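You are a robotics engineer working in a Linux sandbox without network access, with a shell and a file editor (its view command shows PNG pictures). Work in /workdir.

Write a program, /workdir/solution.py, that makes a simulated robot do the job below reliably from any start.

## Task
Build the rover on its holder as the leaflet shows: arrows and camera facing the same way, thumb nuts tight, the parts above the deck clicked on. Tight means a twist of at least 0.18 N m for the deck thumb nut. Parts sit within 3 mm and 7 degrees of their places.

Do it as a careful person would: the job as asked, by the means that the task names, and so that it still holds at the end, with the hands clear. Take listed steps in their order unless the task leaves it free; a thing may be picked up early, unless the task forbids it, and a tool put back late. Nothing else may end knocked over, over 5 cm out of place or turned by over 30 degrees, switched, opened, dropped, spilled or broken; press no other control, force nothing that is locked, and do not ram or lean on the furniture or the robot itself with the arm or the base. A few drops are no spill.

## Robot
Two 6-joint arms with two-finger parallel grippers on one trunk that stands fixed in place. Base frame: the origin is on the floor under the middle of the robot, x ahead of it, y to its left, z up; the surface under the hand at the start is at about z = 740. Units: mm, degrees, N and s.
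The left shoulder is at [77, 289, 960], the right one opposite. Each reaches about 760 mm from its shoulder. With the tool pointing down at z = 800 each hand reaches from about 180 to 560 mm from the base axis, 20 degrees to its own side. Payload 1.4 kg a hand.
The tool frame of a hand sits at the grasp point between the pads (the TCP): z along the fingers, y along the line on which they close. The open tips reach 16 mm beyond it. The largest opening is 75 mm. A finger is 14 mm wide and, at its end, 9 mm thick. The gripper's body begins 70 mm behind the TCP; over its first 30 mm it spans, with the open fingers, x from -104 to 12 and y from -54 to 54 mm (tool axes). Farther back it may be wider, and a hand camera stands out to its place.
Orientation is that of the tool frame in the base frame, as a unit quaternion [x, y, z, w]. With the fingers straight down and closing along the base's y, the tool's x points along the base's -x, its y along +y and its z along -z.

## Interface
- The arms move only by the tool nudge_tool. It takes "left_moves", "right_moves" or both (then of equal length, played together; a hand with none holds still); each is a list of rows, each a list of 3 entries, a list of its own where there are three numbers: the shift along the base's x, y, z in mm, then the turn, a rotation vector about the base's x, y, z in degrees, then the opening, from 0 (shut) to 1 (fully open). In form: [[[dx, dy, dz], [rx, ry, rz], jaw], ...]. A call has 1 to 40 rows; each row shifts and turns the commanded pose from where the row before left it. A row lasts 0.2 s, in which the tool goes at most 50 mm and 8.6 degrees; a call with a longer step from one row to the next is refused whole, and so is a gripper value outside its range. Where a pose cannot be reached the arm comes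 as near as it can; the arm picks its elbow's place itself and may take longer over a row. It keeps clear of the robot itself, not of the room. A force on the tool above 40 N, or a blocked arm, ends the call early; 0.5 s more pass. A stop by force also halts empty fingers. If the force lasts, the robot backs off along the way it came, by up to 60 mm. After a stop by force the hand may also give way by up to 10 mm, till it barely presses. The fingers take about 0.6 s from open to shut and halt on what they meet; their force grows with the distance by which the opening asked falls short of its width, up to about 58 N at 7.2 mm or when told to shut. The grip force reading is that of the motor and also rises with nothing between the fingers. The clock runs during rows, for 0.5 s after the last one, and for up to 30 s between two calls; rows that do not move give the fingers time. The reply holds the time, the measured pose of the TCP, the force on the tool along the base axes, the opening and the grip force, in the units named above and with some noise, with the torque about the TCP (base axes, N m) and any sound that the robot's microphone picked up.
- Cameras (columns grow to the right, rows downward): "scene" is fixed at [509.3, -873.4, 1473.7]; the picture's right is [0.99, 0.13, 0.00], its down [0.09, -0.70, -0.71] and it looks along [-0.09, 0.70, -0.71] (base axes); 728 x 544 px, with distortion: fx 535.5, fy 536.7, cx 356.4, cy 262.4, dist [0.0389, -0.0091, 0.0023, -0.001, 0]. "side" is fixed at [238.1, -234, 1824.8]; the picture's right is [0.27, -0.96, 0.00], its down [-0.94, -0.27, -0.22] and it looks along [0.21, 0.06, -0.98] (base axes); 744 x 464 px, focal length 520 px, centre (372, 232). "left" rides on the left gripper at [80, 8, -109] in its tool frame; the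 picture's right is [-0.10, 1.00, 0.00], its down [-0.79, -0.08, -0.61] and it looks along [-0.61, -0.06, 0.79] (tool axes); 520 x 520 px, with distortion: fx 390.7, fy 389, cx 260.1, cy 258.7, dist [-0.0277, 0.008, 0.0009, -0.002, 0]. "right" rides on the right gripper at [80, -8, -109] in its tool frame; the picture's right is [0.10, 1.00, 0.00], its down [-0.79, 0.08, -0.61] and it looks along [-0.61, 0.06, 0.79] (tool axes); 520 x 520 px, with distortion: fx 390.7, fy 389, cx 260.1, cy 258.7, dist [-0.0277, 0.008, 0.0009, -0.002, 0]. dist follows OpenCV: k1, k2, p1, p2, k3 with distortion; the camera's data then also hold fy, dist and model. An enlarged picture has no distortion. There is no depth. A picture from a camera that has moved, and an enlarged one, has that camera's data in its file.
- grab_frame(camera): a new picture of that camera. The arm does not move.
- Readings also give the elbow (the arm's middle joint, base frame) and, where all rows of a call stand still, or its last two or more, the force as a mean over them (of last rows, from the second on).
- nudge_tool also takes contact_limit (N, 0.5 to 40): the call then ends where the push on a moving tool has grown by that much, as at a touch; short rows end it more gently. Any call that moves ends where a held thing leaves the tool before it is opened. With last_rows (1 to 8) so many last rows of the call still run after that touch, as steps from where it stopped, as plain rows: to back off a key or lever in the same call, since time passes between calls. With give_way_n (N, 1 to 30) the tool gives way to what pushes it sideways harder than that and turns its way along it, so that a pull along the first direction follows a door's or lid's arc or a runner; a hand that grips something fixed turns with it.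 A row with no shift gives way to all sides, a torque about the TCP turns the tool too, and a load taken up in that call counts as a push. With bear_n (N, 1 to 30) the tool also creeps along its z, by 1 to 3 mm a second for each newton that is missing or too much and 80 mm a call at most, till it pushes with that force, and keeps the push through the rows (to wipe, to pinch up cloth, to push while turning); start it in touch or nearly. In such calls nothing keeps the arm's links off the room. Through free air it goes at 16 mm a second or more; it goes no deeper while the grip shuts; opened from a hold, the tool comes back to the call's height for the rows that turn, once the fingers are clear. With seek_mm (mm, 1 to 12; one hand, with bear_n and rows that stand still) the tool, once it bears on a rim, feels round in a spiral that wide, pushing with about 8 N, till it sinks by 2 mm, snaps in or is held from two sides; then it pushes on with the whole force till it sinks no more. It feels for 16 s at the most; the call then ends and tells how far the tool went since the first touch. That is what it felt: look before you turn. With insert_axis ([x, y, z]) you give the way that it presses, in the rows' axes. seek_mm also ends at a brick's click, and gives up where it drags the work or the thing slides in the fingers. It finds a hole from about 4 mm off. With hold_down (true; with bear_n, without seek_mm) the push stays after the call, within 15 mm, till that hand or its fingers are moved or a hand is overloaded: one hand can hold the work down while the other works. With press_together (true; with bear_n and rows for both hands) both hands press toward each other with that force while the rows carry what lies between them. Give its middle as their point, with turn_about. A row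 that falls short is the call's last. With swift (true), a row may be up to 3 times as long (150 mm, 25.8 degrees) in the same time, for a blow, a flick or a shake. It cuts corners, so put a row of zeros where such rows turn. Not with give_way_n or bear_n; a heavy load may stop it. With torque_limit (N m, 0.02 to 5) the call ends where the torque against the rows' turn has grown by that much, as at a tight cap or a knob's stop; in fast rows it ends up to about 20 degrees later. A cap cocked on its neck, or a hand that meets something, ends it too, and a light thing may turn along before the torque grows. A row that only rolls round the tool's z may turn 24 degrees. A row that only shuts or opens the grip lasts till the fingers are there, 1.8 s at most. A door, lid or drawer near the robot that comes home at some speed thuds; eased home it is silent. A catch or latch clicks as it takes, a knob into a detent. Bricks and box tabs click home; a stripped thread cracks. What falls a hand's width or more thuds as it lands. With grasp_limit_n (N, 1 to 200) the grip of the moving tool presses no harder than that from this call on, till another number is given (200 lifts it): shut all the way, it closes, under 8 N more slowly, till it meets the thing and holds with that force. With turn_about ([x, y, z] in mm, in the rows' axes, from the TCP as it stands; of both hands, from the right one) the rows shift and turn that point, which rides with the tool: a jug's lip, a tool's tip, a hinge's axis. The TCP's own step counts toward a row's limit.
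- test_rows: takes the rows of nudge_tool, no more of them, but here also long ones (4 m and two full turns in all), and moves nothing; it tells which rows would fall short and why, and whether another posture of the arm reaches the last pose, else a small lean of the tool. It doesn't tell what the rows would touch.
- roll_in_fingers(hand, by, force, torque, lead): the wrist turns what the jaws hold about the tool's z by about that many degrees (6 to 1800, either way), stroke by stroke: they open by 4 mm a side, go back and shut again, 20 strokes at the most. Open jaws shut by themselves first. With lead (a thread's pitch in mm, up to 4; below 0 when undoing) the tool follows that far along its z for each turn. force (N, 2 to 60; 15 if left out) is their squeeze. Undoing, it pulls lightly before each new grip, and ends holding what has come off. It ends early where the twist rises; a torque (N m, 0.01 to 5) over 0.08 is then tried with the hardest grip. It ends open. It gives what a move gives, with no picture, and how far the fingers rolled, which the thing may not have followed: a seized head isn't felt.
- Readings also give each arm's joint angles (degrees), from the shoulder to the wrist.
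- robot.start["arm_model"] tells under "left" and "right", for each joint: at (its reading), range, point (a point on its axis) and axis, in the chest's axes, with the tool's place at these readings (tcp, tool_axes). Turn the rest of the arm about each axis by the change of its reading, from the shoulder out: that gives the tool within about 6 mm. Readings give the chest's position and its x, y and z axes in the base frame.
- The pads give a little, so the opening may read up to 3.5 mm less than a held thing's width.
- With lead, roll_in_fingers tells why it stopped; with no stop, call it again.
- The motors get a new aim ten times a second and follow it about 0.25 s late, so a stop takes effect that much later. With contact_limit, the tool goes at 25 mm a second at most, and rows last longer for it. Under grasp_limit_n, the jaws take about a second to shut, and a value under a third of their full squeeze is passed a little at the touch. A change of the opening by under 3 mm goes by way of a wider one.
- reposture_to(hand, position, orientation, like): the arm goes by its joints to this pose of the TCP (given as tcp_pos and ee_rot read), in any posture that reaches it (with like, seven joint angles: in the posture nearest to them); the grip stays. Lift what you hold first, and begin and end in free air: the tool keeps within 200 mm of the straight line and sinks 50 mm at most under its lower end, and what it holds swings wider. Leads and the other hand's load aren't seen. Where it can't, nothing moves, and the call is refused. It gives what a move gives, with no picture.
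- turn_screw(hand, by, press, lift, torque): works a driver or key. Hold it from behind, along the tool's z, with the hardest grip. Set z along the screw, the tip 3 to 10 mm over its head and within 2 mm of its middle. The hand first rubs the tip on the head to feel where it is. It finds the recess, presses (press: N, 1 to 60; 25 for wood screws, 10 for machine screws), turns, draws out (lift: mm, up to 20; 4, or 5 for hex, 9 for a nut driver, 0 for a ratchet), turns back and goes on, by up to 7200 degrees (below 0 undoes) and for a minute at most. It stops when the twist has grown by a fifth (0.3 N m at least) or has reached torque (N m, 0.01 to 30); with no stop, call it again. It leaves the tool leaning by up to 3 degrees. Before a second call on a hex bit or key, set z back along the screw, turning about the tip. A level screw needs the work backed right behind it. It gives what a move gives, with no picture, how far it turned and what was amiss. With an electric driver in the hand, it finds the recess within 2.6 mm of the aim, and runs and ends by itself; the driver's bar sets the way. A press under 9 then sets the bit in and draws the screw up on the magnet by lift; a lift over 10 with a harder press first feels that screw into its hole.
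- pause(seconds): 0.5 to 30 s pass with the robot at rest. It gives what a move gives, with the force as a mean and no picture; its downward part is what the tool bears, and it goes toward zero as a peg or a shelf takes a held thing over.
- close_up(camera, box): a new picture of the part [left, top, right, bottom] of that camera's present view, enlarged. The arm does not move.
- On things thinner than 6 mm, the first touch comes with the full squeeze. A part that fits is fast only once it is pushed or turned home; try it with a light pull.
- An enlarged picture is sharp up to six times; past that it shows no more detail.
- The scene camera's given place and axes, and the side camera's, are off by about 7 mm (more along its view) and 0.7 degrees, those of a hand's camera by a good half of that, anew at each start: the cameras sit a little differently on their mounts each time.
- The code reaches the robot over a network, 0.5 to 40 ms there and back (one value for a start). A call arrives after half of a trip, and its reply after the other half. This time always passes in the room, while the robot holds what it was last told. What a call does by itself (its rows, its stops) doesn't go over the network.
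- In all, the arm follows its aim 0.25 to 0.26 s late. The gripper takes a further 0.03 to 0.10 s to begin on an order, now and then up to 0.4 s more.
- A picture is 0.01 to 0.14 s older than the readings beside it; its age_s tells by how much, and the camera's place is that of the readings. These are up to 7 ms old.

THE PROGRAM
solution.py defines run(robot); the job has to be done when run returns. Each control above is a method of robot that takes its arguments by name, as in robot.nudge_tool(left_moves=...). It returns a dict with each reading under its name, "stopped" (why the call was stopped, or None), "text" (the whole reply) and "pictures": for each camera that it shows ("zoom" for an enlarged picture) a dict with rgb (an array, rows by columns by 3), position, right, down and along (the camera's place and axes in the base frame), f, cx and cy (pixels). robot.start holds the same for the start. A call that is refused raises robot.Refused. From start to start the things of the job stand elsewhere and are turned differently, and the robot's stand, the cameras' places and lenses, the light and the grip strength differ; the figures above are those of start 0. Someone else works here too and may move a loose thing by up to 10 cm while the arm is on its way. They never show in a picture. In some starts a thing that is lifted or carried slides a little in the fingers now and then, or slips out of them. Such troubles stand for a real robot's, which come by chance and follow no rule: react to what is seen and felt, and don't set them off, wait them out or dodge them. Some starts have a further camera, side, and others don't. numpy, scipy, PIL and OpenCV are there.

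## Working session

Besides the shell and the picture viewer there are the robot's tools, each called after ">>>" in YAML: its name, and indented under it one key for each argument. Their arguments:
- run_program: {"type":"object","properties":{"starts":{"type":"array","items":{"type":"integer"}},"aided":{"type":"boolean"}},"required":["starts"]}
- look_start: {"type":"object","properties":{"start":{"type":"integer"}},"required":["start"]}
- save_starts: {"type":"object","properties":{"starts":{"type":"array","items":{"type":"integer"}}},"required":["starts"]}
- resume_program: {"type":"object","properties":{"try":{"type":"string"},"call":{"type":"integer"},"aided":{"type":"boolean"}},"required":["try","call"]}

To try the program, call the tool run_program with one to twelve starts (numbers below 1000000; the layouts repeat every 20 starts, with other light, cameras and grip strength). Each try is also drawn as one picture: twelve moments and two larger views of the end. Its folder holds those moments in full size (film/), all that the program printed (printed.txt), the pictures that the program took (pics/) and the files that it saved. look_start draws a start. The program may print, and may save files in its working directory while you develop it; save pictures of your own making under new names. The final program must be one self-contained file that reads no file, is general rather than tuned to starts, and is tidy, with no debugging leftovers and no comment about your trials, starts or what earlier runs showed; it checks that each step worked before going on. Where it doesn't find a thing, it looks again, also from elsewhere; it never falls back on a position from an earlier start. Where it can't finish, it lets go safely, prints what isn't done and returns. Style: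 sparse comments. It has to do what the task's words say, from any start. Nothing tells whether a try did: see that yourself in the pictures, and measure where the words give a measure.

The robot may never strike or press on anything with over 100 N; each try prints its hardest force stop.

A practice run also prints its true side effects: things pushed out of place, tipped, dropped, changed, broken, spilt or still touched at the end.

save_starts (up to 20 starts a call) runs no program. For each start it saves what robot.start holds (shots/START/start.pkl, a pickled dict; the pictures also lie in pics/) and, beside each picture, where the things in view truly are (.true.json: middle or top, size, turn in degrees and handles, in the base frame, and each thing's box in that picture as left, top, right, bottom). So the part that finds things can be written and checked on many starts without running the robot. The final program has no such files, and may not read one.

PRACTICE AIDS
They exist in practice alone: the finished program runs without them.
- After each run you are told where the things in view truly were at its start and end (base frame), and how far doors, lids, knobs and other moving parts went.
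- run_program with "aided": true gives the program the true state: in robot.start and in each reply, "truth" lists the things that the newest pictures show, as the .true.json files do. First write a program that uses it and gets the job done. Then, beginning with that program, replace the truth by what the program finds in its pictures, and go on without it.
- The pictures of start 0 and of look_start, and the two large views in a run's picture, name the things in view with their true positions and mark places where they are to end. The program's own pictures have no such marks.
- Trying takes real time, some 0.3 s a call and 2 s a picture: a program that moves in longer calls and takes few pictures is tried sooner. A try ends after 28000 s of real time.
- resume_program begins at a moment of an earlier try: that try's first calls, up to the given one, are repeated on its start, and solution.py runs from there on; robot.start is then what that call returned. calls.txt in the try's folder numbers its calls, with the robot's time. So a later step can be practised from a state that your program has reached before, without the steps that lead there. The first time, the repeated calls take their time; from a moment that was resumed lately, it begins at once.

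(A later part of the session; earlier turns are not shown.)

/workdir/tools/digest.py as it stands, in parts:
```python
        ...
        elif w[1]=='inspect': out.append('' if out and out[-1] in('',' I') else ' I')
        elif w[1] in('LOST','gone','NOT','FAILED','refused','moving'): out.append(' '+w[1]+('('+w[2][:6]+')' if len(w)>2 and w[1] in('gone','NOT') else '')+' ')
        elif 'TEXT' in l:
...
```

```bash
cd /workdir; sed -i "s/elif w\[1\] in('LOST','gone','NOT','FAILED','refused','moving')/elif w[1]=='moving': out.append('m')\n        elif w[1] in('LOST','gone','NOT','FAILED','refused')/" tools/digest.py; python3 tools/digest.py 036_start121 036_start122 036_start125 036_start128 036_start129 036_start134 036_start135 | sed -E 's/t{3,}/t+/g; s/v{6,}/v+/g' | cut -c1-170
```

```text
##### 036_start121
mmmmmm
69 t119 battery r s0 c1.3 22/22:gggg C-1 hvh!
91 t181 drive l s1 c0.8 5/15:gg C-1 hvSh!
112 t230 drive l sN c1.7 19/19:gggg C-1 <stopped in row 6 (left hand)> LOST ?
127 t250 drive l sN c1.7 19/19:ggg C-1 hv
143 t280 drive r s2 c0.6 19/0:gg C-1 hvh!
161 t314 drive l sN c2.7 28/27:ggg C-1 hv
180 t343 drive r s0 c1.2 34/15:gg<stopped in row 1 (right hand> C2 hvh!
199 t375 spacer r s0 c0.3 1/0:ggg C-2 hvvvh!vhvvvh!vhvvvh!vhv<the right tool went since th>Svhvvvh!vhhv
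261 t496 spacer r s0 c0.2 0/0:gg C-2 hvvvh!
280 t528 spacer r s1 c0.7 14/15:ggg
289 t541 spacer r s1 c1.0 16/15:gg C-1 hv<the right tool went since th>Svhvvvh!
316 t607 spacer l s2 c1.6 30/30:mmmggmg C-2 hvvvvmhvvvvhvvvvhvSh!vhv<the left tool went since the>Sh! I
376 t715 deck r s0 c0.3 1/0:gg C-1 hvvh!
397 t752 nut r s0 c0.6 1/0:gg C-2 hvp0ooooooooooTt+
476 t1007 nut l sN c1.6 8/8:ggg C-1 hv
494 t1039 nut r s1 c0.4 0/0:gg C-1 hvp1oooTt+oooooTt+oTt+Tt+
586 t1299 nut r sN c5.5 44/45:gg C-2 hv
600 t1325 nut r s2 c1.6 15/15:gg C-1 hvp8vhvp8vhv<the right tool went since th>Sp8vhhv<the right tool went since th>Sp9vhv<the right tool went since th>Sp17vhv
669 t1514 nut r s2 c1.9 15/15:gggg C-1 hv<the right tool went since th>S<stopped in row 5 (right hand>p6vhv<the right tool went since th>Sp19vhvp8vhv<the right tool went 
743 t1706 nut r s2 c2.9 22/22:gg C-1 hvp0oTt+oTt+oTt+oTt+ooTt+oTt+oTt+ooTt+oTt+
873 t2017 button r s0 c1.1 8/8:gg C-2 hv+*h!p1
899 t2066 board r s0 c1.7 23/22:gg C-1 hv*h!<heard: pop>p8vhv*Sh!p0
929 t2108 mast r s0 c0.8 22/22:gg C-1 hv<the right tool went since th>Svhv<the right tool went since th>Svhv<the right tool went since th>Svhvvv*h!p1
969 t2213 camera r sN c3.7 53/52:gg C1 hv
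984 t2238 camera r s0 c0.1 8/8:gg C-1 hv*h!p-0 I
##### 036_start122
59 t112 aside board r:gg C-1 hv
75 t168 battery r s0 c0.8 8/8:gg C-1 hvrvh!
94 t197 drive l s1 c1.0 4/15:gg C-1 hvh!
112 t230 drive l sN c1.4 10/11:ggg C-1 <stopped in row 6 (left hand)> LOST ?
125 t248 drive l sN c1.4 3/3:gg C-1 hv
139 t276 drive r s2 c0.8 12/8:ggg C-1 hvrrh!
161 t315 drive l sN c3.4 43/42:ggg C0 hv
180 t345 drive r s0 c1.2 34/15:gg<stopped in row 1 (right hand> C-0 hhvrrh!
203 t383 spacer l s0 c0.9 14/15:gg C-2 hvvvh!
223 t417 spacer l s2 c1.6 29/30:gg C-2 hvvvvhvvvh!
248 t460 spacer l sN c0.5 0/0:gg C-2 hv
263 t483 spacer r s1 c0.3 0/0:gg C-1 hvrvvh! I
289 t531 deck r s0 c0.3 1/0:gg C-1 hvvh!
308 t561 nut r s0 c0.4 1/0:gg C-1 hvp0oTt+ooooTt+oTt+oTt+oTt+oTt+oTt+
421 t852 nut r s1 c0.4 0/0:gggg C-1 hvp7vhvp6vhvp0oTt+oTt+oTt+oTt+oTt+oTt+oTt+oTt+oTt+Tt+
569 t1181 nut r s2 c2.6 15/15:g
574 t1196 nut r s2 c2.8 22/22:
580 t1213 nut l sN c2.7 8/8:gg C-2 hv
596 t1248 nut r s2 c1.6 15/15:gg C-2 hvp7vhvp12vhvrrrrrrp9vhvp14vhvrrrrrr<stopped in row 7 (right hand>p8vhv
672 t1403 nut r s2 c1.9 15/15:gg C-2 hvp8vhvp7vhhhvrrrrrrp0oTt+oTt+oTt+ooTt+oTt+oTt+oTt+ooTt+
825 t1746 button r sN c2.4 30/30:gg C-2 hv
839 t1774 button r s0 c0.4 0/0:gg C-2 hv+*h!p0
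875 t1840 board r s0 c0.4 0/0:gg C-1 hvr*h!p0
896 t1871 mast r sN c3.1 52/52:gggg
909 t1890 mast r sN c3.3 53/52:gggg C-1 hv
928 t1915 mast r s0 c0.0 0/0:gg C-1 hvv*h!p1
948 t1947 camera r s0 c2.5 30/30:ggg C1 hhv
968 t1983 camera r s0 c0.1 8/8:ggg C-1 hv*h!p-0 I
##### 036_start125
59 t113 battery l sN c1.1 15/15:gg C-1 hv
74 t167 battery r s0 c0.4 0/0:gg C-1 hhv
92 t203 battery r s0 c0.6 8/8:gmmmg C-1 hv<the right tool went since th>Svhvh!
122 t260 drive l s1 c0.8 4/15:gggg C-1 hvh!
144 t295 drive r s0 c2.6 42/22:gggg
158 t319 drive r s0 c3.5 42/22:ggg C-1 hv<the right tool went since th>Svhvh!
183 t369 drive l sN c5.8 50/55:gg C0 mmmhv
204 t401 drive r s2 c0.5 12/8:gg C-1 hvh!
222 t436 spacer r s0 c0.2 1/0:gg C-2 hvvvh!
241 t471 spacer l s2 c1.6 29/30:gg C-2 hvvvvhvvvh!
267 t515 spacer l sN c0.5 8/8:ggmmmgg
285 t538 spacer l sN c0.6 8/8:ggg C-2 hv
302 t570 spacer r s1 c0.2 0/0:ggg C-2 hv<the right tool went since th>Svhvvvh!vhv<the right tool went since th>Svhvvvh!vhv<the right tool went since th>Svhv
358 t709 spacer r s1 c0.2 0/0:gg C-2 hvSvh!vhv<the right tool went since th>Svhv<the right tool went since th>Svhvvvh!vhv<the right tool went since th>Svhv
410 t845 spacer r s1 c0.2 0/0:ggg C-2 hv<the right tool went since th>Svhvvvh! I
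438 t904 deck r s0 c0.4 1/0:gggg C-1 hvh!
461 t941 nut r s1 c0.4 0/0:gg C-2 hvp0ooTt+oooooTt+ooTt+oTt+
560 t1219 nut r s0 c1.1 7/8:ggg
569 t1232 nut r s0 c1.7 7/8:ggg C-1 hvp0ooooooooTtt
636 t1454 nut l sN c2.4 0/0:gg C-1 hv
652 t1485 nut r s2 c1.6 15/15:ggg C-1 hvp0oTt+oTt+oTt+Tt+oTt+oTt+oTt+oTt+oTt+oTt+oTt+
798 t1814 button r s0 c0.7 8/8:gg C-1 hv+hv+*h!p1
847 t1900 board r s0 c1.0 7/8:ggg C-1 hv<the right tool went since th>Svhv*h!p0
876 t1960 mast r s0 c1.3 23/22:gggg C-1 hv<the right tool went since th>Svhv<the right tool went since th>Svhv<the right tool went since th>Svhv<the right tool went since
926 t2108 mast r s0 c0.0 0/0:gg C-1 hv<the right tool went since th>Svhv<the right tool went since th>Svhv<the right tool went since th>Svhv<the right tool went since th>
971 t2251 mast r s0 c0.1 8/8:gg C-1 hv<the right tool went since th>Svhv<the right tool went since th>Svhv<the right tool went since th>Svhv<the right tool went since th>
1016 t2391 mast r s0 c0.1 0/0:ggg C-1 hv<the right tool went since th>Svhv<the right tool went since th>Svhv<the right tool went since th>Svhv<the right tool went since t
1063 t2534 mast r s0 c0.2 0/0:gg C-1 hv<the right tool went since th>Svhvv*h!p-0
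1089 t2584 camera r s0 c1.2 8/8:gg C1 hv*h!<heard: pop>p9vhv*h!<heard: pop>p8vhv*h!<heard: pop>p10vhv*h!<heard: pop>p8vhv*h!<heard: pop>p9vhv
1153 t2680 camera r s0 c0.8 8/8:gg C1 hv*h!<heard: pop>p3 I
##### 036_start128
59 t118 battery r s0 c0.7 8/8:gg C-0 hvh!
77 t178 drive l s1 c1.8 9/30:gg C-1 hvh!
95 t213 drive l sN c1.6 10/11:gg C-1 hv
110 t236 drive r s2 c0.7 19/0:gg C-1 hvh!
128 t271 drive l sN c5.2 50/49:gggg
143 t303 drive l sN c6.9 55/57:ggg C-1 hv
160 t327 drive r s0 c1.2 27/8:gg C-1 hvh!
178 t360 spacer r s0 c0.2 2/0:gg C-2 hvrrrrvvh!vhvvvh!vhvrrrrrrvhvvvh!vhvrrrrrrvhv
247 t482 spacer r s0 c0.2 0/0:gg C-2 hvrrrrrrvvh!vhvvvh!vhvvvh!vhvvvh!vhvvvh!vhhv
318 t601 spacer r s0 c0.2 0/0:gg C-2 hvrrrrrrvhvrrrrrrvhvrrrrrrvhvrrrrrrvhvrrrvvh!
379 t708 spacer r s1 c0.2 0/0:gg C-1 hvrrrvvh!vhvrrrrrrvvh!vhvvvh!vhvrrrrrrvhvrrrrrrvhv
454 t838 spacer r s1 c0.2 0/0:gg C-2 hvvvh!
472 t869 spacer r s2 c1.9 31/30:gg C-2 hvvvvhvrrrvvh! I
503 t920 deck r s0 c0.3 2/0:gg C-1 hvvh!
522 t952 nut r s0 c0.6 0/0:gg C-2 hvp8vhvp1oooooooooTt+
610 t1212 nut r s1 c0.7 2/0:gggg
622 t1227 nut r s1 c0.4 1/0:ggg C-2 hvp0oooooooTt+oTt+oTt+Tt+
714 t1477 nut l sN c1.9 8/8:gg C-2 hv
730 t1508 nut r s2 c0.7 8/8:gg C-1 hvp10vhvTp0ooooooTt+ooooTt+
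829 t1803 button r s0 c0.5 1/0:gg C-2 hv+*h!p0
858 t1854 board r s0 c0.4 0/0:gg C-1 hvrrr*h!<heard: pop>p9vhv*h!p0
890 t1902 mast r s0 c1.2 23/22:gggg C-1 hvrrrrrrv*h!p1
921 t1950 camera r sN c2.5 44/45:ggg C-1 hhv
940 t1981 camera r s0 c0.2 8/8:gg C-1 hv*h!<heard: pop>p8vhv*vh!<heard: pop>p8vh*vh!p0 I
##### 036_start129
59 t120 aside board r:gg C-1 hv
75 t175 battery r s0 c2.0 30/30:ggg C-1 hvh!
94 t204 drive l s1 c0.8 5/15:gg C-1 <stopped in row 10 (left hand> LOST ?
108 t230 drive l sN c2.0 19/19:ggg C-1 hv
124 t264 drive l s1 c0.8 4/15:gg C-1 hvh!
141 t293 drive l sN c5.1 33/57:gg C-0 hv
155 t317 drive r s2 c0.9 19/0:ggg C-1 hvh!
179 t359 drag drive l:
188 t373 drag drive l:
197 t389 drag drive l:
206 t407 drag drive l:
216 t423 drag drive l:
225 t436 drag drive l:
234 t455 drag drive l:
244 t472 drag drive l: LOST ??
258 t506 drive l sN c4.8 45/35:ggg C0 hv
274 t541 drive r s0 c1.3 34/15:ggg C-0 hv<the right tool went since th>Svhvh!
304 t605 spacer r s0 c0.2 1/0:gg C-2 hvvvh!vhv<the right tool went since th>Svhvvvh!vhvvvh!vhvvvh!vhv
362 t712 spacer r s0 c0.2 0/0:gg C-2 hvvvh!vhvSh!vhvvvh!vhvvvh!vhvSh!vhhv
425 t837 spacer r s0 c0.2 0/0:gg C-2 hv<the right tool went since th>Svhvvvh!
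450 t891 spacer r s1 c0.3 0/0:gggg C-1 hv<the right tool went since th>Svhvvvh!vhv<the right tool went since th>Svhvvvh!vhvvvh!vhhv
512 t1019 spacer r s1 c0.2 0/0:gg C-2 hvvvh!vhv<the right tool went since th>Svhvvvh!vhv<the right tool went since th>Svhvvvh!vhv
566 t1136 spacer r s1 c0.2 0/0:ggg C-2 hv<the right tool went since th>Svhv<the right tool went since th>Svhvvvh!
599 t1222 spacer l s2 c1.6 31/30:gg C-1 hvvvvhvvvvhvvvvhv<the left tool went since the>Svhvvvh! I
645 t1312 deck r s0 c0.3 1/0:gg C-1 <stopped in row 9 (right hand> LOST ?
661 t1341 deck r s0 c0.3 1/0:gg C-1 hvvh!
680 t1377 nut r s0 c1.1 7/8: LOST ?? gone(thumb) ?
689 t1401 nut l sN c1.1 0/0:gg C-1 hv
705 t1432 nut r s0 c0.4 0/0:ggg C-2 hvp0oTt+oTt+oTt+oTt+oTt+oTt+oTt+oTt+oTt+
835 t1734 drag nut l:
844 t1752 drag nut l:
853 t1775 drag nut l:
863 t1793 drag nut l:
872 t1810 drag nut l:
881 t1828 drag nut l:
891 t1844 drag nut l:
900 t1862 nut l sN c1.1 0/0:gggg C-2 hv
919 t1889 nut r s1 c0.5 0/0:gg C-2 hvp7vhvp0oTt+oTt+oTt+oTt+oTt+oTt+oTt+oTt+oTt+Tt+
1060 t2216 drag nut l:
1069 t2234 nut r sN c3.0 7/8:g
1076 t2254 nut r sN c3.7 23/22:gggg
1088 t2274 nut l sN c3.9 17/15:gg C-2 hv
1104 t2307 nut r s2 c1.6 15/15:gg C-2 hvp7vhv<the right tool went since th>Sp9vhv<the right tool went since th>Sp8vhv<the right tool went since th>Sp6vhvp7vhv
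1173 t2501 nut r s2 c2.7 22/22:gg C-1 hvp1oTt+oTt+oTt+oTt+oTt+oTt+oTt+oTt+oTt+oTt+oTt+
1317 t2812 button r sN c2.9 38/38:gg C-2 hv
1331 t2841 button r s0 c0.4 0/0:ggg C-2 hv+*h!p1
1360 t2889 board r s0 c0.4 0/0:ggg C-2 hv<the right tool went since th>Svhv*h!p0
1388 t2947 mast r s0 c1.6 30/30:gg C-1 hv<the right tool went since th>Svhv<the right tool went since th>Svhv<the right tool went since th>Svhv<the right tool went since 
1433 t3081 camera r sN c1.5 23/22:gg C1 hv
1447 t3102 camera r s0 c0.1 8/8:gg C-1 hv<the right tool went since th>Svhv<the right tool went since th>Svhv<the right tool went since th>Svhv*h!p-0 I
##### 036_start134
?
62 t153 battery l sN c0.7 1/0:gg C-1 hv
76 t177 battery r s0 c0.4 0/0:ggg C-1 hvh!
96 t211 drive l s1 c1.2 14/15:gggg C-1 hvrrrh!
121 t253 drive r s0 c1.8 21/8:ggg C0 hvrrrrh!
146 t294 drive l sN c4.7 24/55:gggg C0 hv
167 t330 drive r s2 c0.5 12/8:ggg C-1 hvh!
187 t366 spacer r s0 c0.3 1/0:gggg C-2 hvrrvvh!vhvvvh!
222 t421 spacer l s2 c1.5 29/30:gg C-2 hvvvh!
242 t457 spacer l sN c2.2 39/38:gg C-2 hv
257 t483 spacer r s1 c0.2 0/0:ggg C-1 hvrrrrrrvhvrvvh!vhvrrrvvh!vhvrrrrrrvhvvvh!vhv
328 t608 spacer r s1 c0.2 0/0:gg C-1 hvvvh!vhvrrrvvh!vhvvvh!vhvvvh!vhvrrvvh! I
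390 t711 deck r s0 c0.3 1/0:ggg C-1 hvvh!
412 t747 nut r s0 c0.6 1/0:gg C-2 hvp1oooooooooTt+
488 t1011 nut r s2 c0.7 0/0:gg C-2 hvp9vhvp0oooTt+oooooTt+oTt+
591 t1296 drag nut l: LOST 
595 t1314 drag nut r:
604 t1332 nut r s1 c0.5 0/0:gg C-2 hvp7vhvp6vhvp7vhvp6vhvp7vhv
668 t1481 nut r s1 c0.5 0/0:gg C-2 hvp7vhvp7vhvp7vhvp6vhvp-0oTt+ooooTt+oTt+oTt+ooTt+
801 t1842 button r s0 c1.5 15/15:gggg C-1 hv+*h!p0
834 t1894 board r s0 c0.5 1/0:gg C-1 hvrrr*h!<heard: pop>p6vh*vh!<heard: pop>p8vh*vh!p-0<heard: pop>
873 t1952 mast r sN c2.5 45/45:gggg C-1 hhv
894 t1982 mast r s0 c0.0 0/0:gg C-1 hvrv*h!p-0<heard: pop>
916 t2022 camera r sN c2.9 45/45:gggg
929 t2040 camera r sN c3.5 45/45:ggg C-1 hv
946 t2065 camera r s0 c0.0 0/0:gg C-1 h*vrrrvh!p11vhvrrrrrrvhv*h!p-0 I
##### 036_start135
59 t120 aside board r:ggg C-2 hv
78 t184 battery r s0 c1.3 23/22:ggg C-1 hhv
97 t219 battery r s0 c1.6 15/15:gggg
109 t234 battery r s0 c2.1 16/15:ggg
119 t245 battery l sN c0.8 2/0:gg C-1 hv
135 t276 battery r s0 c0.4 0/0:ggg C-1 hvSh!vhv<the right tool went since th>Svhv<the right tool went since th>Svhv<the right tool went since th>Svhvvh!vhv
188 t412 battery r s0 c0.4 0/0:ggg C-1 hvh!
207 t438 drive l s1 c1.1 22/15:gg C-1 hvh!
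225 t470 drive r s0 c2.0 43/22:ggg C-1 hv<the right tool went since th>Svhvh!
251 t530 drive l sN c1.0 2/3:gg C-1 hv
267 t557 drive r s2 c0.5 12/8:gg C-1 hvh!
285 t590 spacer r s0 c0.2 2/0:ggg C-2 hvvvh!
306 t625 spacer r s1 c2.4 38/38:gg C-1 hv<the right tool went since th>SvhvSh!
332 t693 spacer l sN c2.7 46/45:gg C-2 hv
348 t722 spacer r s2 c0.2 0/0:gg C-1 hv<the right tool went since th>Svhvvvh! I
376 t790 deck r s0 c0.3 0/0:gg C-1 hvvh!
396 t830 nut r s0 c0.4 1/0:gg C-2 hvp8vhvp1oooooooooTt+Tt+
484 t1105 nut r s2 c0.4 0/0:gg C-2 hvp0oTt+oTt+oTt+oTt+oTt+oTt+oTt+oTt+oTt+Tt+
609 t1399 nut l sN c3.2 38/38:gggg C-1 hv
629 t1435 nut r s1 c0.4 0/0:gg C-2 hvp1ooTt+ooooTt+oTt+ooTt+
725 t1708 button r s0 c2.1 23/22:gg C-1 hv+hv<the right tool went since th>Svhv<the right tool went since th>Svhv<the right tool went since th>Svhv<the right tool went si
786 t1876 button r s0 c0.4 0/0:ggg C-1 hv+hv+*h!p1
835 t1963 board r s0 c0.5 0/0:gg C-2 hv*h!<heard: pop>p8vhv*h!<heard: pop>p8vhv*h!<heard: pop>p8vhv*h!<heard: pop>p8vhv*h!<heard: pop>p8vhv
897 t2052 board r s0 c0.4 0/0:gg C-1 hv*h!p0
916 t2081 mast r s0 c0.2 9/8:ggg C-1 hv<the right tool went since th>Svhvv*h!p0
945 t2136 camera r s0 c0.8 8/8:gg C1 hv*h!<heard: pop>p8vh*vh!<heard: pop>p8vhv*h!<heard: pop>p8vhv*h!<heard: pop>p8vhv*h!<heard: pop>p8vhv
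1007 t2230 camera r s0 c0.5 0/0:gg C1 hv*h!<heard: pop>p7vhv*h!<heard: pop>p7vhv<the right tool went since th>Svhv*Sh!<heard: pop>p8vh*vh!<heard: pop>p7vhv
1066 t2338 camera r s0 c0.0 0/0:gg C-1 hv*h!p-0<heard: pop> I
```

```bash
cd /workdir; cat tools/calls.py tools/aims.py; awk '$1>=1249 && $1<=1300' runs/036_start124/say.txt | grep -v "refit" | cut -c1-330
```

```text
from harness import *
for n,k,kw,r in load(f'runs/{sys.argv[1]}/calls.pkl'):
    if int(sys.argv[2])<=n<=int(sys.argv[3]) and k!='close_up':
        h=[x for x in kw if 'moves' in x]; a=h[0][:-6] if h else kw.get('hand'); R=np.array([x[0]+x[1] for x in kw[h[0]]]) if h else np.zeros((0,6))
        print(n,k[:5],a[0],len(R),fmt(R.sum(0)),r[a+'_tcp_pos'],np.delete(r[a+'_joint angles'],2),r[a+'_contact_force'],r[a+'_finger_gap'],r['time'])
        if len(sys.argv)>4: print(r['text'][:int(sys.argv[4])])
from harness import *
def replay(run):
    cmd={}; out=[]
    for n,k,kw,r in load(f'/workdir/runs/{run}/calls.pkl'):
        if k=='reposture_to': a=kw['hand']; cmd[a]=pose(kw['position'],Rotation.from_quat(kw['orientation']).as_matrix()); prev=cmd[a]; last=None
        elif k=='nudge_tool':
            a=[x for x in kw if 'moves' in x][0][:-6]; T=cmd[a]; Ts=[T]
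            for s,t,j in kw[a+'_moves']: T=pose(T[:3,3]+s,Rotation.from_rotvec(np.array(t)*DEG).as_matrix()@T[:3,:3]); Ts.append(T)
            cmd[a]=T
        else: continue
        side=1 if a=='right' else -1
        p=r[a+'_tcp_pos']; q0=np.delete(r[a+'_joint angles'],2); q=solve(side,pose(p,chain(side,q0)[2][:3,:3]))
        out.append(dict(n=n,k=k,a=a,side=side,aim=solve(side,cmd[a]),q=q,F=np.array(r[a+'_contact_force']),gap=r[a+'_finger_gap'],p=np.array(p),r=r,kw=kw,aims=solve(side,np.array(Ts)) if k=='nudge_tool' else None))
    return out
if __name__=='__main__':
    for o in replay(sys.argv[1]):
        if int(sys.argv[2])<=o['n']<=int(sys.argv[3]):
            print(o['n'],o['a'][0],len(o['aims'])-1 if o['aims'] is not None else 'R',fmt(o['p']),'q',fmt(o['q']),'aim-q',fmt(o['aim']-o['q']),'F',fmt(o['F']),o['gap'])
            if len(sys.argv)>4: print('     fr',fmt(friction(o['side'],o['q'])),'G',fmt(own_weight(o['side'],o['q'])))
1249 == camera [312.1 -134.2 763.0] left seat 0 0.67 15.00 15.00 2297.30 False
1255 at grasp [-1.7 -0.5 9.6 -0.2 -0.3 -0.5] 0.64 0.99
1257 at grasp [1.3 0.3 0.0 -0.3 0.8 -0.1] 0.66 0.99
1258 closed -1.00
1261 hold [2.1 0.0 0.8 -0.3 0.3 -0.1] 0.69 0.98 0.98
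1261 base [1.1 -4.1 2.5 -0.5 0.1 0.1] 0.69 1.00
1262    at [0.7 1.7 1.6 0.1 0.1 0.1]
1263 nudge_tool TEXT heard: snap
1264 hold [2.5 0.1 0.2 -0.5 0.3 -0.1] 0.70 0.98 0.98
1264 base [2.4 -3.4 0.9 -0.0 -0.0 0.2] 0.78 0.84
1264 seated [-0.7 -2.5 0.5 -0.5 0.1 -0.0]
1266 pull 6.10 heard: snap
1269    at [-0.7 -0.3 29.7 -0.3 -0.4 0.1]
1270 hold [2.8 0.1 -0.1 -0.4 0.1 -0.2] 0.66 0.98 0.98
1270 base [3.5 -2.4 0.5 -0.0 0.0 0.2] 0.20 1.00
1272 nudge_tool TEXT left hand out of reach, approached as far as the arm can: row 23 (row 23: the arm would meet the robot's body; short by 6.0 mm and 0.0 degrees)
1274 moving [-0.2 0.1 -0.2 0.4 -0.0 -0.2]
1276 moving [-0.2 0.1 -0.2 0.4 -0.0 -0.2]
1278 moving [-0.2 0.1 -0.2 0.5 -0.0 -0.2]
1279 hold [2.8 0.0 -0.4 -0.4 -0.3 -0.1] 0.77 0.99 0.98
1280 nudge_tool TEXT left hand out of reach, approached as far as the arm can: row 10 (row 10: the arm would meet the robot's body; short by 4.0 mm and 0.0 degrees)
1281    at [3.0 -2.0 87.3 0.2 2.4 1.8]
1284 == camera [267.0 -66.0 763.0] left seat 0 1.52 15.00 15.00 2349.30 False
1286 search 0.54 0.99 1.00
1286 LOST camera [267.0 -66.0 763.0]
1288 hunt camera
1288 noticed camera [197.8 -148.7 777.8] [-1.0 -0.1 0.0] 0.57 1.00
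1288 noticed mast [266.3 -67.1 739.5] [0.0 0.0 1.0] 0.63 0.76
1288 == camera [208.4 -169.0 778.3] right seat None 3.69 36.42 52.50 2355.50 False
1291 nudge_tool TEXT right hand out of reach, approached as far as the arm can: row 13 (row 13: the arm would meet the robot's body; short by 9.0 mm and 2.0 degrees)
1292 == camera [208.4 -169.0 778.3] right seat None 3.84 51.38 37.50 2368.80 False
1293 nudge_tool TEXT right hand out of reach, approached as far as the arm can: row 5 (row 5: the arm would meet the robot's body; short by 4.0 mm and 2.0 degrees)
1294 == camera [208.4 -169.0 778.3] right seat None 4.39 36.42 52.50 2371.60 False
1295 nudge_tool TEXT right hand out of reach, approached as far as the arm can: row 1 (row 1: the arm would meet the robot's body; short by 9.0 mm and 2.0 degrees)
1298 == drag camera [208.4 -169.0 778.3] left [78.0 50.1 70.3 47.5 83.7 -75.8] [6.5 24.1 0.0] 2379.20
1299 nudge_tool TEXT left hand out of reach, approached as far as the arm can: row 26 (row 26: the arm would meet the robot's body; short by 6.0 mm and 0.0 degrees)
```

View /workdir/runs/036_start124/film.png

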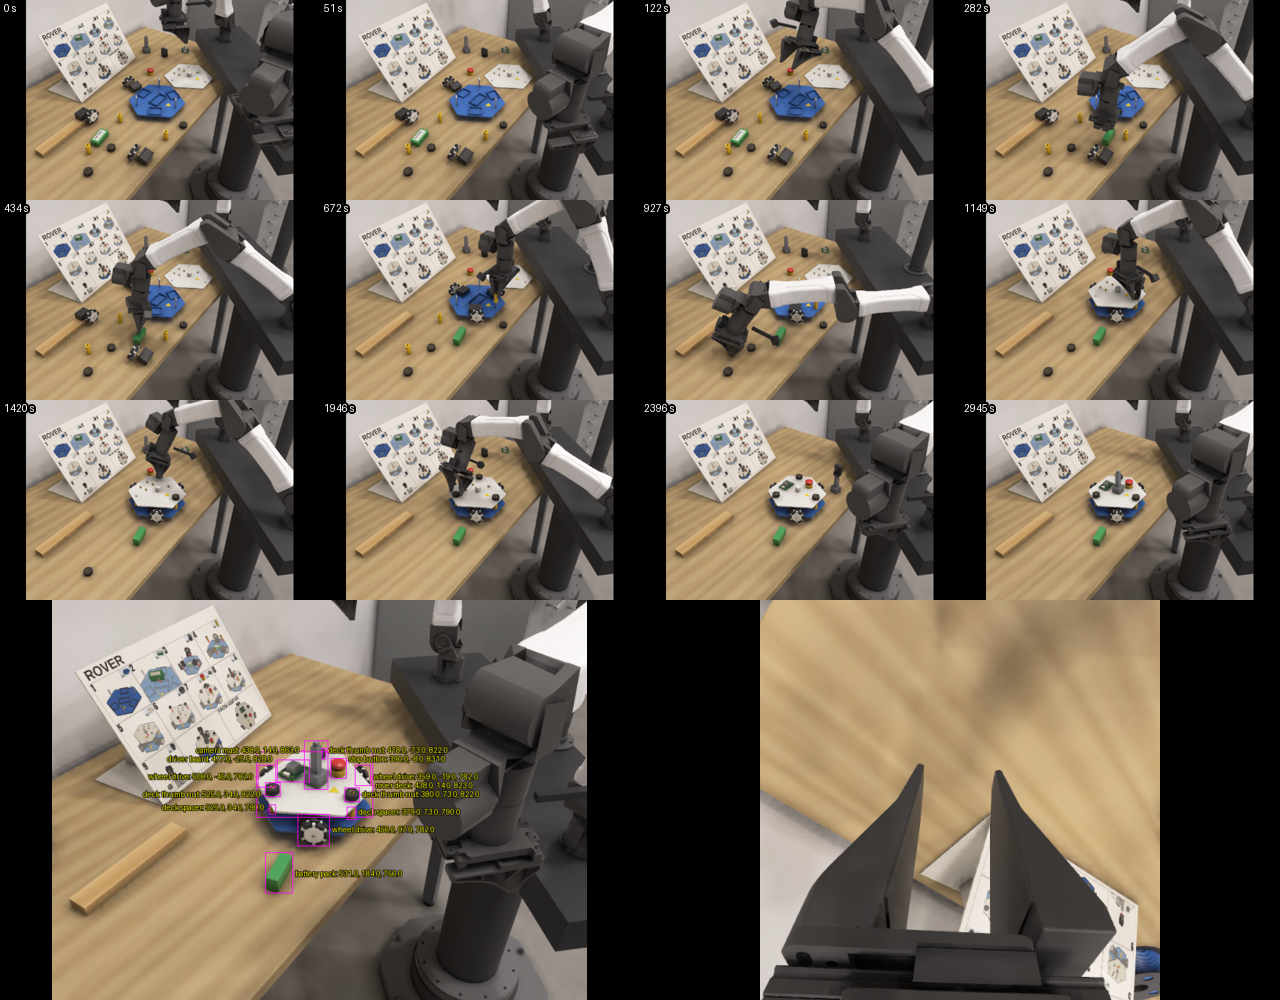

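```bash
cd /workdir; awk '$1>=1201 && $1<=1234' runs/036_start124/say.txt | grep -v "refit\|base\|hold" | cut -c1-150;  ./py tools/aims.py 036_start124 1212 1233; echo; awk '$1>=853 && $1<=916' runs/036_start134/say.txt | grep -v "refit\|base\|hold\|grasp" | cut -c1-150; ./py tools/aims.py 036_start134 864 873;  ./py tools/aims.py 036_start134 907 916
```

```text
1201 == mast [456.3 -449.5 788.2] right seat 0 0.63 14.54 15.00 2220.80 False
1206 at grasp [0.4 0.3 14.6 0.9 1.7 0.7] 0.69 0.95
1208 at grasp [0.4 0.1 -1.5 -0.5 -0.4 -1.0] 0.84 0.92
1209 closed -0.60
1213    at [-2.6 2.3 14.2 0.2 -0.3 0.1]
1214    at [-0.3 0.0 0.7 0.2 -0.2 0.1]
1215 nudge_tool TEXT heard: snap
1216 seated [-1.3 1.9 -0.4 -0.0 4.5 0.4]
1218 nudge_tool TEXT heard: pop
1218    at [1.0 0.5 43.7 -0.6 0.2 -0.1]
1222    at [-2.5 1.5 14.5 0.5 -0.2 -0.1]
1223    at [-0.6 0.8 4.6 -0.3 -0.1 0.2]
1224    at [-0.5 0.7 3.7 0.0 -0.2 0.1]
1228 seated [0.5 1.9 0.3 0.0 -3.2 0.3]
1230 pull 1.15 
1234 == camera [362.1 -391.6 763.9] right seat None 0.98 1.10 0.00 2271.70 False
1213 r 10 [440.7 20.1 890.2] q [40.6 53.4 46.5 66.5 89.5 -7.6] aim-q [0.1 -1.2 -0.9 0.3 -0.3 0.3] F [3.6 3.2 -0.3] 15.4
1214 r 6 [440.7 20.0 875.2] q [40.6 53.7 49.5 63.6 89.5 -7.7] aim-q [0.0 1.5 0.0 -0.3 -0.5 0.2] F [0.1 1.0 0.5] 15.4
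1215 r 6 [440.2 20.2 872.0] q [40.6 53.7 50.1 63.1 89.6 -7.7] aim-q [0.2 3.4 1.5 0.2 0.2 0.6] F [1.8 0.3 11.1] 15.4
1217 r 2 [441.0 19.8 873.6] q [40.6 53.4 50.4 62.8 89.6 -7.7] aim-q [0.0 -0.3 0.1 -0.3 -0.0 0.1] F [0.4 0.3 2.1] 15.4
1218 r 9 [443.2 19.2 917.7] q [40.5 56.1 35.3 75.2 90.2 -7.8] aim-q [-0.0 0.5 -0.0 0.2 0.4 0.0] F [-3.0 -2.1 -1.3] 15.4
1219 r R [443.2 19.1 917.8] q [40.5 56.3 34.8 75.6 90.2 -7.8] aim-q [0.0 0.3 0.4 -0.1 0.4 0.0] F [-0.5 -1.2 0.6] 15.4
1220 r 9 [441.0 14.8 916.7] q [39.8 45.8 54.7 61.5 88.8 -7.5] aim-q [-0.3 -1.6 0.1 -0.3 -0.6 0.5] F [4.5 3.4 0.3] 15.4
1222 r 9 [440.3 15.5 888.3] q [39.9 47.0 58.9 57.0 88.6 -7.7] aim-q [-0.2 1.4 -0.2 -0.2 -0.3 0.3] F [-0.7 0.2 0.6] 15.4
1223 r 6 [438.6 18.2 878.3] q [40.6 47.2 60.9 54.8 89.5 -7.7] aim-q [0.2 1.7 1.0 -1.1 0.4 0.1] F [1.3 -0.1 3.0] 15.4
1224 r 5 [440.0 16.4 877.4] q [40.1 47.0 61.3 54.4 89.0 -7.7] aim-q [-0.4 2.2 1.2 -1.4 -0.6 -0.0] F [0.1 1.7 6.0] 15.4
1225 r 6 [438.2 17.8 875.8] q [40.4 47.2 61.4 54.3 89.1 -7.6] aim-q [0.0 3.4 1.9 0.6 0.3 0.6] F [0.9 0.4 9.4] 15.4
1226 r 6 [437.4 18.1 872.4] q [40.5 47.3 62.0 53.7 89.1 -7.6] aim-q [0.3 4.8 2.2 1.8 0.1 0.7] F [2.7 1.5 14.9] 15.4
1227 r 6 [436.5 18.3 870.5] q [40.6 47.2 62.6 53.2 89.1 -7.6] aim-q [0.2 6.6 3.4 2.5 -0.3 0.9] F [2.3 1.8 20.7] 15.4
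1229 r 2 [438.6 17.8 874.3] q [40.4 46.6 62.8 52.9 89.2 -7.6] aim-q [0.0 -0.1 0.1 -0.1 -0.2 -0.0] F [4.5 3.3 3.7] 15.4
1230 r 6 [439.2 16.5 876.7] q [40.3 46.3 62.8 53.1 89.2 -7.6] aim-q [0.1 -1.8 -2.5 2.0 0.0 0.0] F [0.3 1.5 -3.1] 15.4
1231 r 2 [439.5 16.2 875.9] q [40.2 46.6 62.5 53.3 89.2 -7.6] aim-q [0.1 -0.6 0.0 -0.2 0.1 -0.0] F [2.4 0.6 -1.0] 15.4
1232 r 2 [439.3 16.5 875.7] q [40.2 46.5 62.7 53.1 89.2 -7.7] aim-q [-0.0 -0.2 -0.2 0.1 0.1 0.1] F [3.3 2.2 -0.6] 15.4
1233 r 1 [439.6 16.3 875.6] q [40.2 46.5 62.7 53.1 89.2 -7.6] aim-q [0.0 -0.2 -0.2 0.1 0.1 0.0] F [0.1 -0.1 -1.0] 33.2

853 nudge_tool TEXT heard: pop
853 pull 6.29 heard: snapheard: pop
856    at [1.0 -0.1 30.3 -0.1 0.0 -0.0]
858 nudge_tool TEXT heard: snap
858    at [-0.1 0.2 -0.2 -0.0 -0.1 0.0]
859 seated [-0.7 -0.0 -0.8 0.1 -0.1 -0.0]
861 nudge_tool TEXT heard: pop
861 pull 7.82 heard: snapheard: pop
864    at [-0.5 0.1 30.3 0.2 0.0 -0.1]
866 nudge_tool TEXT heard: snap
866    at [0.5 -1.1 0.2 -0.1 -0.2 -0.2]
867 seated [-0.7 -0.0 -0.9 0.1 -0.2 -0.1]
869 pull -0.10 heard: snap
870 nudge_tool TEXT heard: pop
873 == mast [659.8 -555.7 789.6] right seat None 2.54 45.06 45.00 1951.50 False
885 closed -1.30
891    at [11.2 -1.3 4.1 -2.7 0.4 0.1]
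894 == mast [515.2 -329.3 787.6] right seat 0 0.00 0.00 0.00 1982.20 False
902 closed -1.10
906    at [0.9 0.5 21.9 0.1 -0.1 -0.2]
907    rub [-2.2 0.9 18.1] [-1.4 0.0 21.9]
908    at [-0.3 0.6 1.2 0.1 -0.0 0.2]
909 nudge_tool TEXT heard: snap
910 seated [-0.7 -2.0 -0.2 0.0 0.2 0.4]
912 pull -0.31 heard: snap
913 nudge_tool TEXT heard: pop
916 == camera [687.8 -464.3 762.6] right seat None 2.93 45.31 45.00 2021.60 False
864 r 7 [456.6 -178.6 875.7] q [10.4 31.1 89.1 58.4 88.4 100.9] aim-q [-0.0 -1.6 -0.6 0.1 0.0 -0.0] F [0.8 -0.4 -1.5] 18.6
866 r 11 [455.8 -178.9 843.1] q [10.3 33.3 93.6 51.7 88.2 100.9] aim-q [0.1 1.3 0.7 -0.6 -0.8 -0.7] F [-1.1 -0.3 3.0] 18.6
868 r 2 [456.2 -179.5 843.8] q [10.2 33.2 93.6 51.7 88.2 100.9] aim-q [0.0 -0.0 -0.2 -0.0 -0.1 -0.1] F [-1.6 -0.1 0.3] 18.6
869 r 6 [455.4 -179.6 845.0] q [10.2 33.1 93.4 52.2 88.3 100.8] aim-q [-0.1 -2.1 -1.7 1.6 -0.1 0.0] F [-1.9 1.5 -7.9] 18.6
870 r 2 [457.2 -179.0 849.8] q [10.3 32.8 92.7 52.9 88.3 100.9] aim-q [-0.0 0.1 0.6 -0.6 -0.0 0.0] F [-0.4 0.2 -0.7] 18.6
871 r 2 [457.1 -179.2 849.8] q [10.3 32.8 92.7 52.9 88.3 100.9] aim-q [0.0 -0.2 -0.1 -0.0 0.0 0.1] F [-1.5 0.3 -0.1] 18.6
872 r 1 [457.3 -178.9 850.0] q [10.3 32.8 92.6 52.9 88.3 100.9] aim-q [-0.0 -0.2 -0.0 -0.1 0.0 0.0] F [-0.2 -0.2 -0.5] 36.4
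873 r 8 [458.4 -178.9 889.8] q [10.3 30.2 87.3 60.7 88.3 100.9] aim-q [-0.0 -1.6 -0.7 0.3 -0.0 0.0] F [-0.4 -0.7 -1.2] 36.4
907 r 7 [399.3 -175.3 906.7] q [12.6 17.5 101.6 59.5 88.4 102.5] aim-q [0.4 -0.7 0.9 0.4 -1.2 0.4] F [2.1 -0.8 -0.2] 14.8
908 r 7 [399.8 -175.6 888.8] q [12.6 18.5 104.4 55.4 88.6 102.5] aim-q [-0.0 1.0 0.6 -0.5 -0.3 0.0] F [0.5 0.2 2.5] 14.8
909 r 6 [399.3 -176.3 886.6] q [12.6 18.8 104.5 55.3 88.8 102.5] aim-q [0.3 2.3 1.7 -0.1 1.5 0.5] F [-0.4 -2.3 9.5] 14.8
911 r 2 [400.4 -177.1 888.1] q [12.3 18.7 104.3 55.4 88.5 102.3] aim-q [0.2 -0.1 -0.0 -0.2 0.1 0.1] F [-1.5 -0.4 1.6] 14.8
912 r 6 [399.2 -177.6 889.1] q [12.3 18.6 104.2 55.9 88.5 102.4] aim-q [0.0 -1.8 -2.1 1.7 -0.1 -0.1] F [-0.9 0.3 -9.2] 14.8
913 r 2 [400.1 -177.0 893.3] q [12.4 18.2 103.8 56.3 88.5 102.4] aim-q [-0.1 0.1 0.3 -0.5 -0.1 -0.0] F [2.0 0.0 0.4] 14.8
914 r 2 [399.9 -176.7 892.9] q [12.4 18.2 103.9 56.2 88.5 102.4] aim-q [-0.0 -0.1 -0.2 0.1 0.0 -0.0] F [-0.4 0.2 -0.3] 14.8
915 r 1 [399.8 -176.4 892.7] q [12.5 18.2 103.9 56.2 88.5 102.4] aim-q [-0.1 -0.2 -0.2 0.2 0.0 0.0] F [-0.7 -0.6 -1.4] 33.0
916 r 8 [398.9 -176.8 930.9] q [12.5 16.0 97.9 64.5 88.6 102.4] aim-q [-0.1 -1.1 -1.4 0.6 -0.1 -0.1] F [-0.1 0.1 -1.7] 33.0
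```

```bash
cd /workdir; awk '$1>=1080 && $1<=1200' runs/036_start124/say.txt | grep -v "refit\|base" | cut -c1-130 | head -64; echo;  awk '$1>=255 && $1<=357' runs/036_start120/say.txt | grep -v "refit" | cut -c1-130 | head -60
```

```text
1080 == driver board [240.2 -440.3 748.8] right seat 0 1.31 14.89 15.00 2047.30 False
1084 nudge_tool TEXT right hand out of reach, approached as far as the arm can: row 1 (row 1: the arm would meet the robot's body;
1086 at grasp [8.2 -0.9 58.3 -0.3 -1.7 1.4] 0.78 0.92
1087 == driver board [241.0 -445.2 752.0] right seat 0 1.99 15.82 15.00 2059.30 False
1088 nudge_tool TEXT stopped in row 5 (right hand): the arm was blocked (arm near the robot's body); the commanded pose is now the
1089 == driver board [241.0 -445.2 752.0] right seat None 1.91 0.86 0.00 2061.50 False
1090 nudge_tool TEXT right hand out of reach, approached as far as the arm can: row 1 (row 1: the arm would meet the robot's body;
1091 == drag driver board [241.0 -445.2 752.0] right [-35.5 25.3 131.6 35.9 89.9 -26.1] [25.0 0.0 0.0] 2063.40
1092 nudge_tool TEXT right hand out of reach, approached as far as the arm can: row 4 (row 4: the arm would meet the robot's body;
1098 pressed [0.7 -0.8 1.4]
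1099 dragged [27.2 -0.5 1.5] [25.0 0.0 0.0]
1101 == driver board [268.0 -443.0 752.0] right seat 0 0.98 15.76 15.00 2080.00 False
1105 at grasp [1.1 2.8 13.5 -0.7 -1.2 -0.2] 0.60 0.79
1107 at grasp [-2.6 1.7 -0.3 -0.2 0.8 0.5] 0.62 0.70
1109 at grasp [-0.5 -1.1 0.7 -0.6 1.2 -0.7] 0.65 0.72
1110 closed -1.30
1114 hold [-0.2 -0.2 -0.9 -0.3 4.1 -0.5] 0.74 0.91 0.83
1115    at [-1.0 0.2 0.6 -0.4 0.1 0.4]
1119 hold [-0.1 -0.2 -1.2 -0.3 4.1 -0.5] 0.78 0.96 0.77
1119 seated [-1.2 0.4 -0.8 -0.4 0.4 0.4]
1121 pull 5.40 
1124    at [-0.4 -1.1 28.2 -0.1 -0.4 -0.1]
1125 hold [-0.2 -0.2 -1.0 -0.3 4.3 -0.5] 0.73 0.91 0.83
1126    at [-0.3 2.6 6.3 -0.0 0.2 0.5]
1127    rub [-1.9 2.2 0.9] [-1.4 0.0 6.3]
1131 hold [-0.1 -0.2 -1.2 -0.3 4.2 -0.5] 0.77 0.95 0.77
1131 seated [-1.1 0.4 -0.7 -0.4 0.7 0.1]
1133 pull 13.35 
1136    at [-0.4 0.2 30.7 -0.0 0.1 -0.1]
1137 hold [-0.3 -0.2 -1.0 -0.3 4.4 -0.5] 0.74 0.93 0.83
1138    at [-0.3 0.1 0.7 -0.0 0.1 -0.1]
1142 hold [-0.2 -0.2 -1.2 -0.3 4.3 -0.4] 0.77 0.96 0.77
1142 seated [-1.4 0.4 -0.7 -0.3 0.6 -0.0]
1144 pull 5.57 
1147    at [-1.2 -1.4 28.2 -0.1 -0.3 -0.1]
1148 hold [-0.3 -0.2 -1.1 -0.3 4.5 -0.5] 0.75 0.92 0.83
1149    at [-0.5 1.9 5.9 0.1 0.1 0.1]
1150    rub [-1.4 1.2 0.4] [-1.4 0.0 5.9]
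1154 hold [-0.5 -0.2 -0.9 -0.3 4.6 -0.5] 0.74 0.95 0.77
1154 seated [-1.3 0.5 -1.3 -0.5 -0.2 -0.0]
1156 pull 5.70 
1159    at [-0.8 -0.5 28.9 0.0 -0.3 0.1]
1160 hold [-0.3 -0.2 -1.1 -0.2 4.5 -0.5] 0.71 0.93 0.83
1161    at [-1.1 1.1 0.9 0.0 -0.1 0.0]
1165 hold [-0.4 -0.2 -1.0 -0.3 4.7 -0.5] 0.74 0.94 0.77
1165 seated [-1.7 0.4 -1.1 -0.4 0.1 -0.0]
1167 pull 8.63 
1170    at [-0.2 -0.3 29.3 -0.1 -0.3 -0.0]
1173 hold [-0.4 -0.2 -1.1 -0.2 4.6 -0.5] 0.76 0.83 0.83
1174    at [-0.3 1.4 3.5 -0.5 0.6 0.1]
1177 == driver board [575.7 -158.6 748.9] right seat 0 1.72 15.00 15.00 2189.80 False
1181 at grasp [2.4 1.4 12.8 -0.1 -0.5 0.0] 0.82 0.82
1183 at grasp [-2.4 -0.6 -2.6 0.5 -0.4 0.0] 0.79 0.76
1185 at grasp [-2.3 -0.6 -2.7 0.4 0.0 -0.1] 0.80 0.75
1187 at grasp [-2.3 0.7 -0.8 -0.2 -0.2 -0.2] 0.78 0.77
1188 closed -1.60
1191 hold [-2.1 -0.1 -1.3 -0.1 -0.0 -0.3] 0.74 0.94 0.76
1192    at [-3.4 -1.0 5.0 -0.0 -0.3 0.2]
1193    rub [-3.2 0.1 4.5] [-1.4 0.0 5.0]
1194 nudge_tool TEXT heard: snap
1194    rub [1.1 0.8 -0.6] [2.1 0.0 5.0]
1195 hold [-2.4 -0.1 -0.9 -0.2 0.1 -0.4] 0.76 0.95 0.74
1195 seated [-1.4 -0.0 -1.0 -0.0 -0.2 -0.2]
1197 pull 0.13 heard: snap

255 == spacer [297.5 -34.8 758.4] right seat 0 0.23 1.07 0.00 471.80 False
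259 at grasp [0.5 -0.9 13.6 0.3 -0.1 -0.4] 0.92 1.00
261 at grasp [-1.3 3.0 -2.5 -0.7 -0.2 -0.4] 0.86 1.00
263 at grasp [0.7 0.2 -0.4 -0.1 -0.1 -0.1] 0.81 1.00
264 closed -1.50
268 hold [0.3 -0.2 0.1 -0.2 0.5 0.0] 0.89 0.94 0.85
268 base [2.4 1.9 1.1 0.1 -0.0 0.0] 0.62 0.61
269    at [-1.1 1.5 51.3 0.0 0.5 0.1]
270    rub [-1.7 1.6 51.4] [-1.2 -0.6 51.3]
271    rub [4.1 -0.0 51.3] [2.3 -0.6 51.3]
272    rub [-2.9 -1.4 51.1] [-2.5 -0.6 51.3]
273    rub [1.2 -2.8 43.3] [3.6 -0.6 51.3]
274    at [-1.5 1.3 31.5 0.0 0.3 0.1]
275    at [-0.7 1.3 -0.5 0.4 0.3 -0.0]
277 hold [-0.6 0.0 1.0 0.5 6.2 0.0] 0.81 0.78 0.73
277 base [1.7 1.8 0.7 0.2 0.0 0.5] 0.62 0.34
277 seated [-2.3 0.1 -1.9 -0.3 5.9 -0.4]
279    at [1.4 -2.0 76.3 0.5 -0.3 0.0]
281 hold [0.7 -0.2 -0.5 -0.3 0.4 0.0] 0.88 0.93 0.85
281 base [2.7 0.3 1.0 0.0 0.0 0.5] 0.61 0.59
282    at [0.2 0.8 45.7 0.3 -0.4 0.1]
283    at [1.0 -0.6 31.2 0.3 -0.1 -0.1]
284    at [0.8 0.3 -0.6 0.3 -0.0 -0.0]
286 hold [-0.2 -0.2 0.3 0.1 5.6 -0.0] 0.72 0.79 0.73
286 base [1.5 1.6 0.4 0.3 0.1 0.3] 0.62 0.34
286 seated [-2.9 -0.5 -1.0 -0.4 4.9 0.2]
288    at [0.7 -2.4 74.4 0.1 -0.3 -0.1]
291 hold [0.4 -0.1 -0.0 -0.2 0.6 0.0] 0.79 0.93 0.85
291 base [1.6 0.8 0.9 0.0 0.1 0.1] 0.61 0.59
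292    at [0.2 0.9 51.8 0.3 0.0 0.1]
293    rub [-0.7 1.4 52.1] [-1.3 -0.5 51.8]
294    rub [3.7 0.7 51.4] [2.3 -0.5 51.8]
295    rub [-1.8 -0.5 45.8] [-2.6 -0.5 51.8]
296    at [2.4 -1.0 32.4 0.3 0.0 0.2]
297    at [2.6 0.5 0.3 0.8 0.0 -0.2]
299 hold [-0.6 -0.1 1.1 0.3 6.6 -0.0] 0.75 0.75 0.72
299 base [1.9 1.6 0.6 0.2 0.0 0.2] 0.59 0.35
299 seated [-2.9 -0.5 -1.9 -0.0 5.6 -0.4]
301    at [0.9 -1.2 75.7 0.3 -0.2 -0.2]
303 hold [0.6 -0.1 -0.2 -0.3 0.5 0.0] 0.81 0.93 0.85
303 base [2.0 0.7 0.9 0.0 0.0 0.1] 0.63 0.59
304    at [0.8 1.9 52.0 0.1 0.1 0.1]
305    rub [-1.4 1.1 51.9] [-1.3 -0.4 52.0]
306    rub [3.9 1.1 51.7] [2.3 -0.4 52.0]
307    rub [-0.7 0.3 47.4] [-2.6 -0.4 52.0]
308    at [1.2 0.1 30.7 0.2 0.1 -0.0]
309    at [1.5 -0.0 -0.9 0.2 0.1 0.0]
311 hold [-0.5 -0.1 1.0 0.2 6.7 -0.0] 0.75 0.75 0.73
311 base [1.2 1.4 0.6 0.3 0.1 0.2] 0.61 0.34
311 seated [-3.2 -0.6 -1.6 -0.6 6.1 -0.0]
313    at [2.0 -0.0 77.0 0.4 0.2 -0.0]
316 hold [0.7 -0.1 -0.4 -0.3 0.4 0.0] 0.82 0.93 0.86
316 base [1.5 0.2 1.1 -0.0 0.1 -0.1] 0.62 0.59
317    at [-1.0 2.2 51.8 0.2 0.0 0.5]
318    rub [-1.3 1.9 51.9] [-1.3 -0.5 51.8]
319    rub [4.8 0.4 51.6] [2.3 -0.5 51.8]
320    rub [-0.7 0.0 45.0] [-2.6 -0.5 51.8]
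321    at [1.4 -0.1 32.5 0.1 0.1 0.0]
322    at [1.8 0.2 -0.2 0.5 0.2 -0.0]
324 hold [-0.3 -0.2 0.3 -0.0 5.5 0.0] 0.77 0.80 0.73
```

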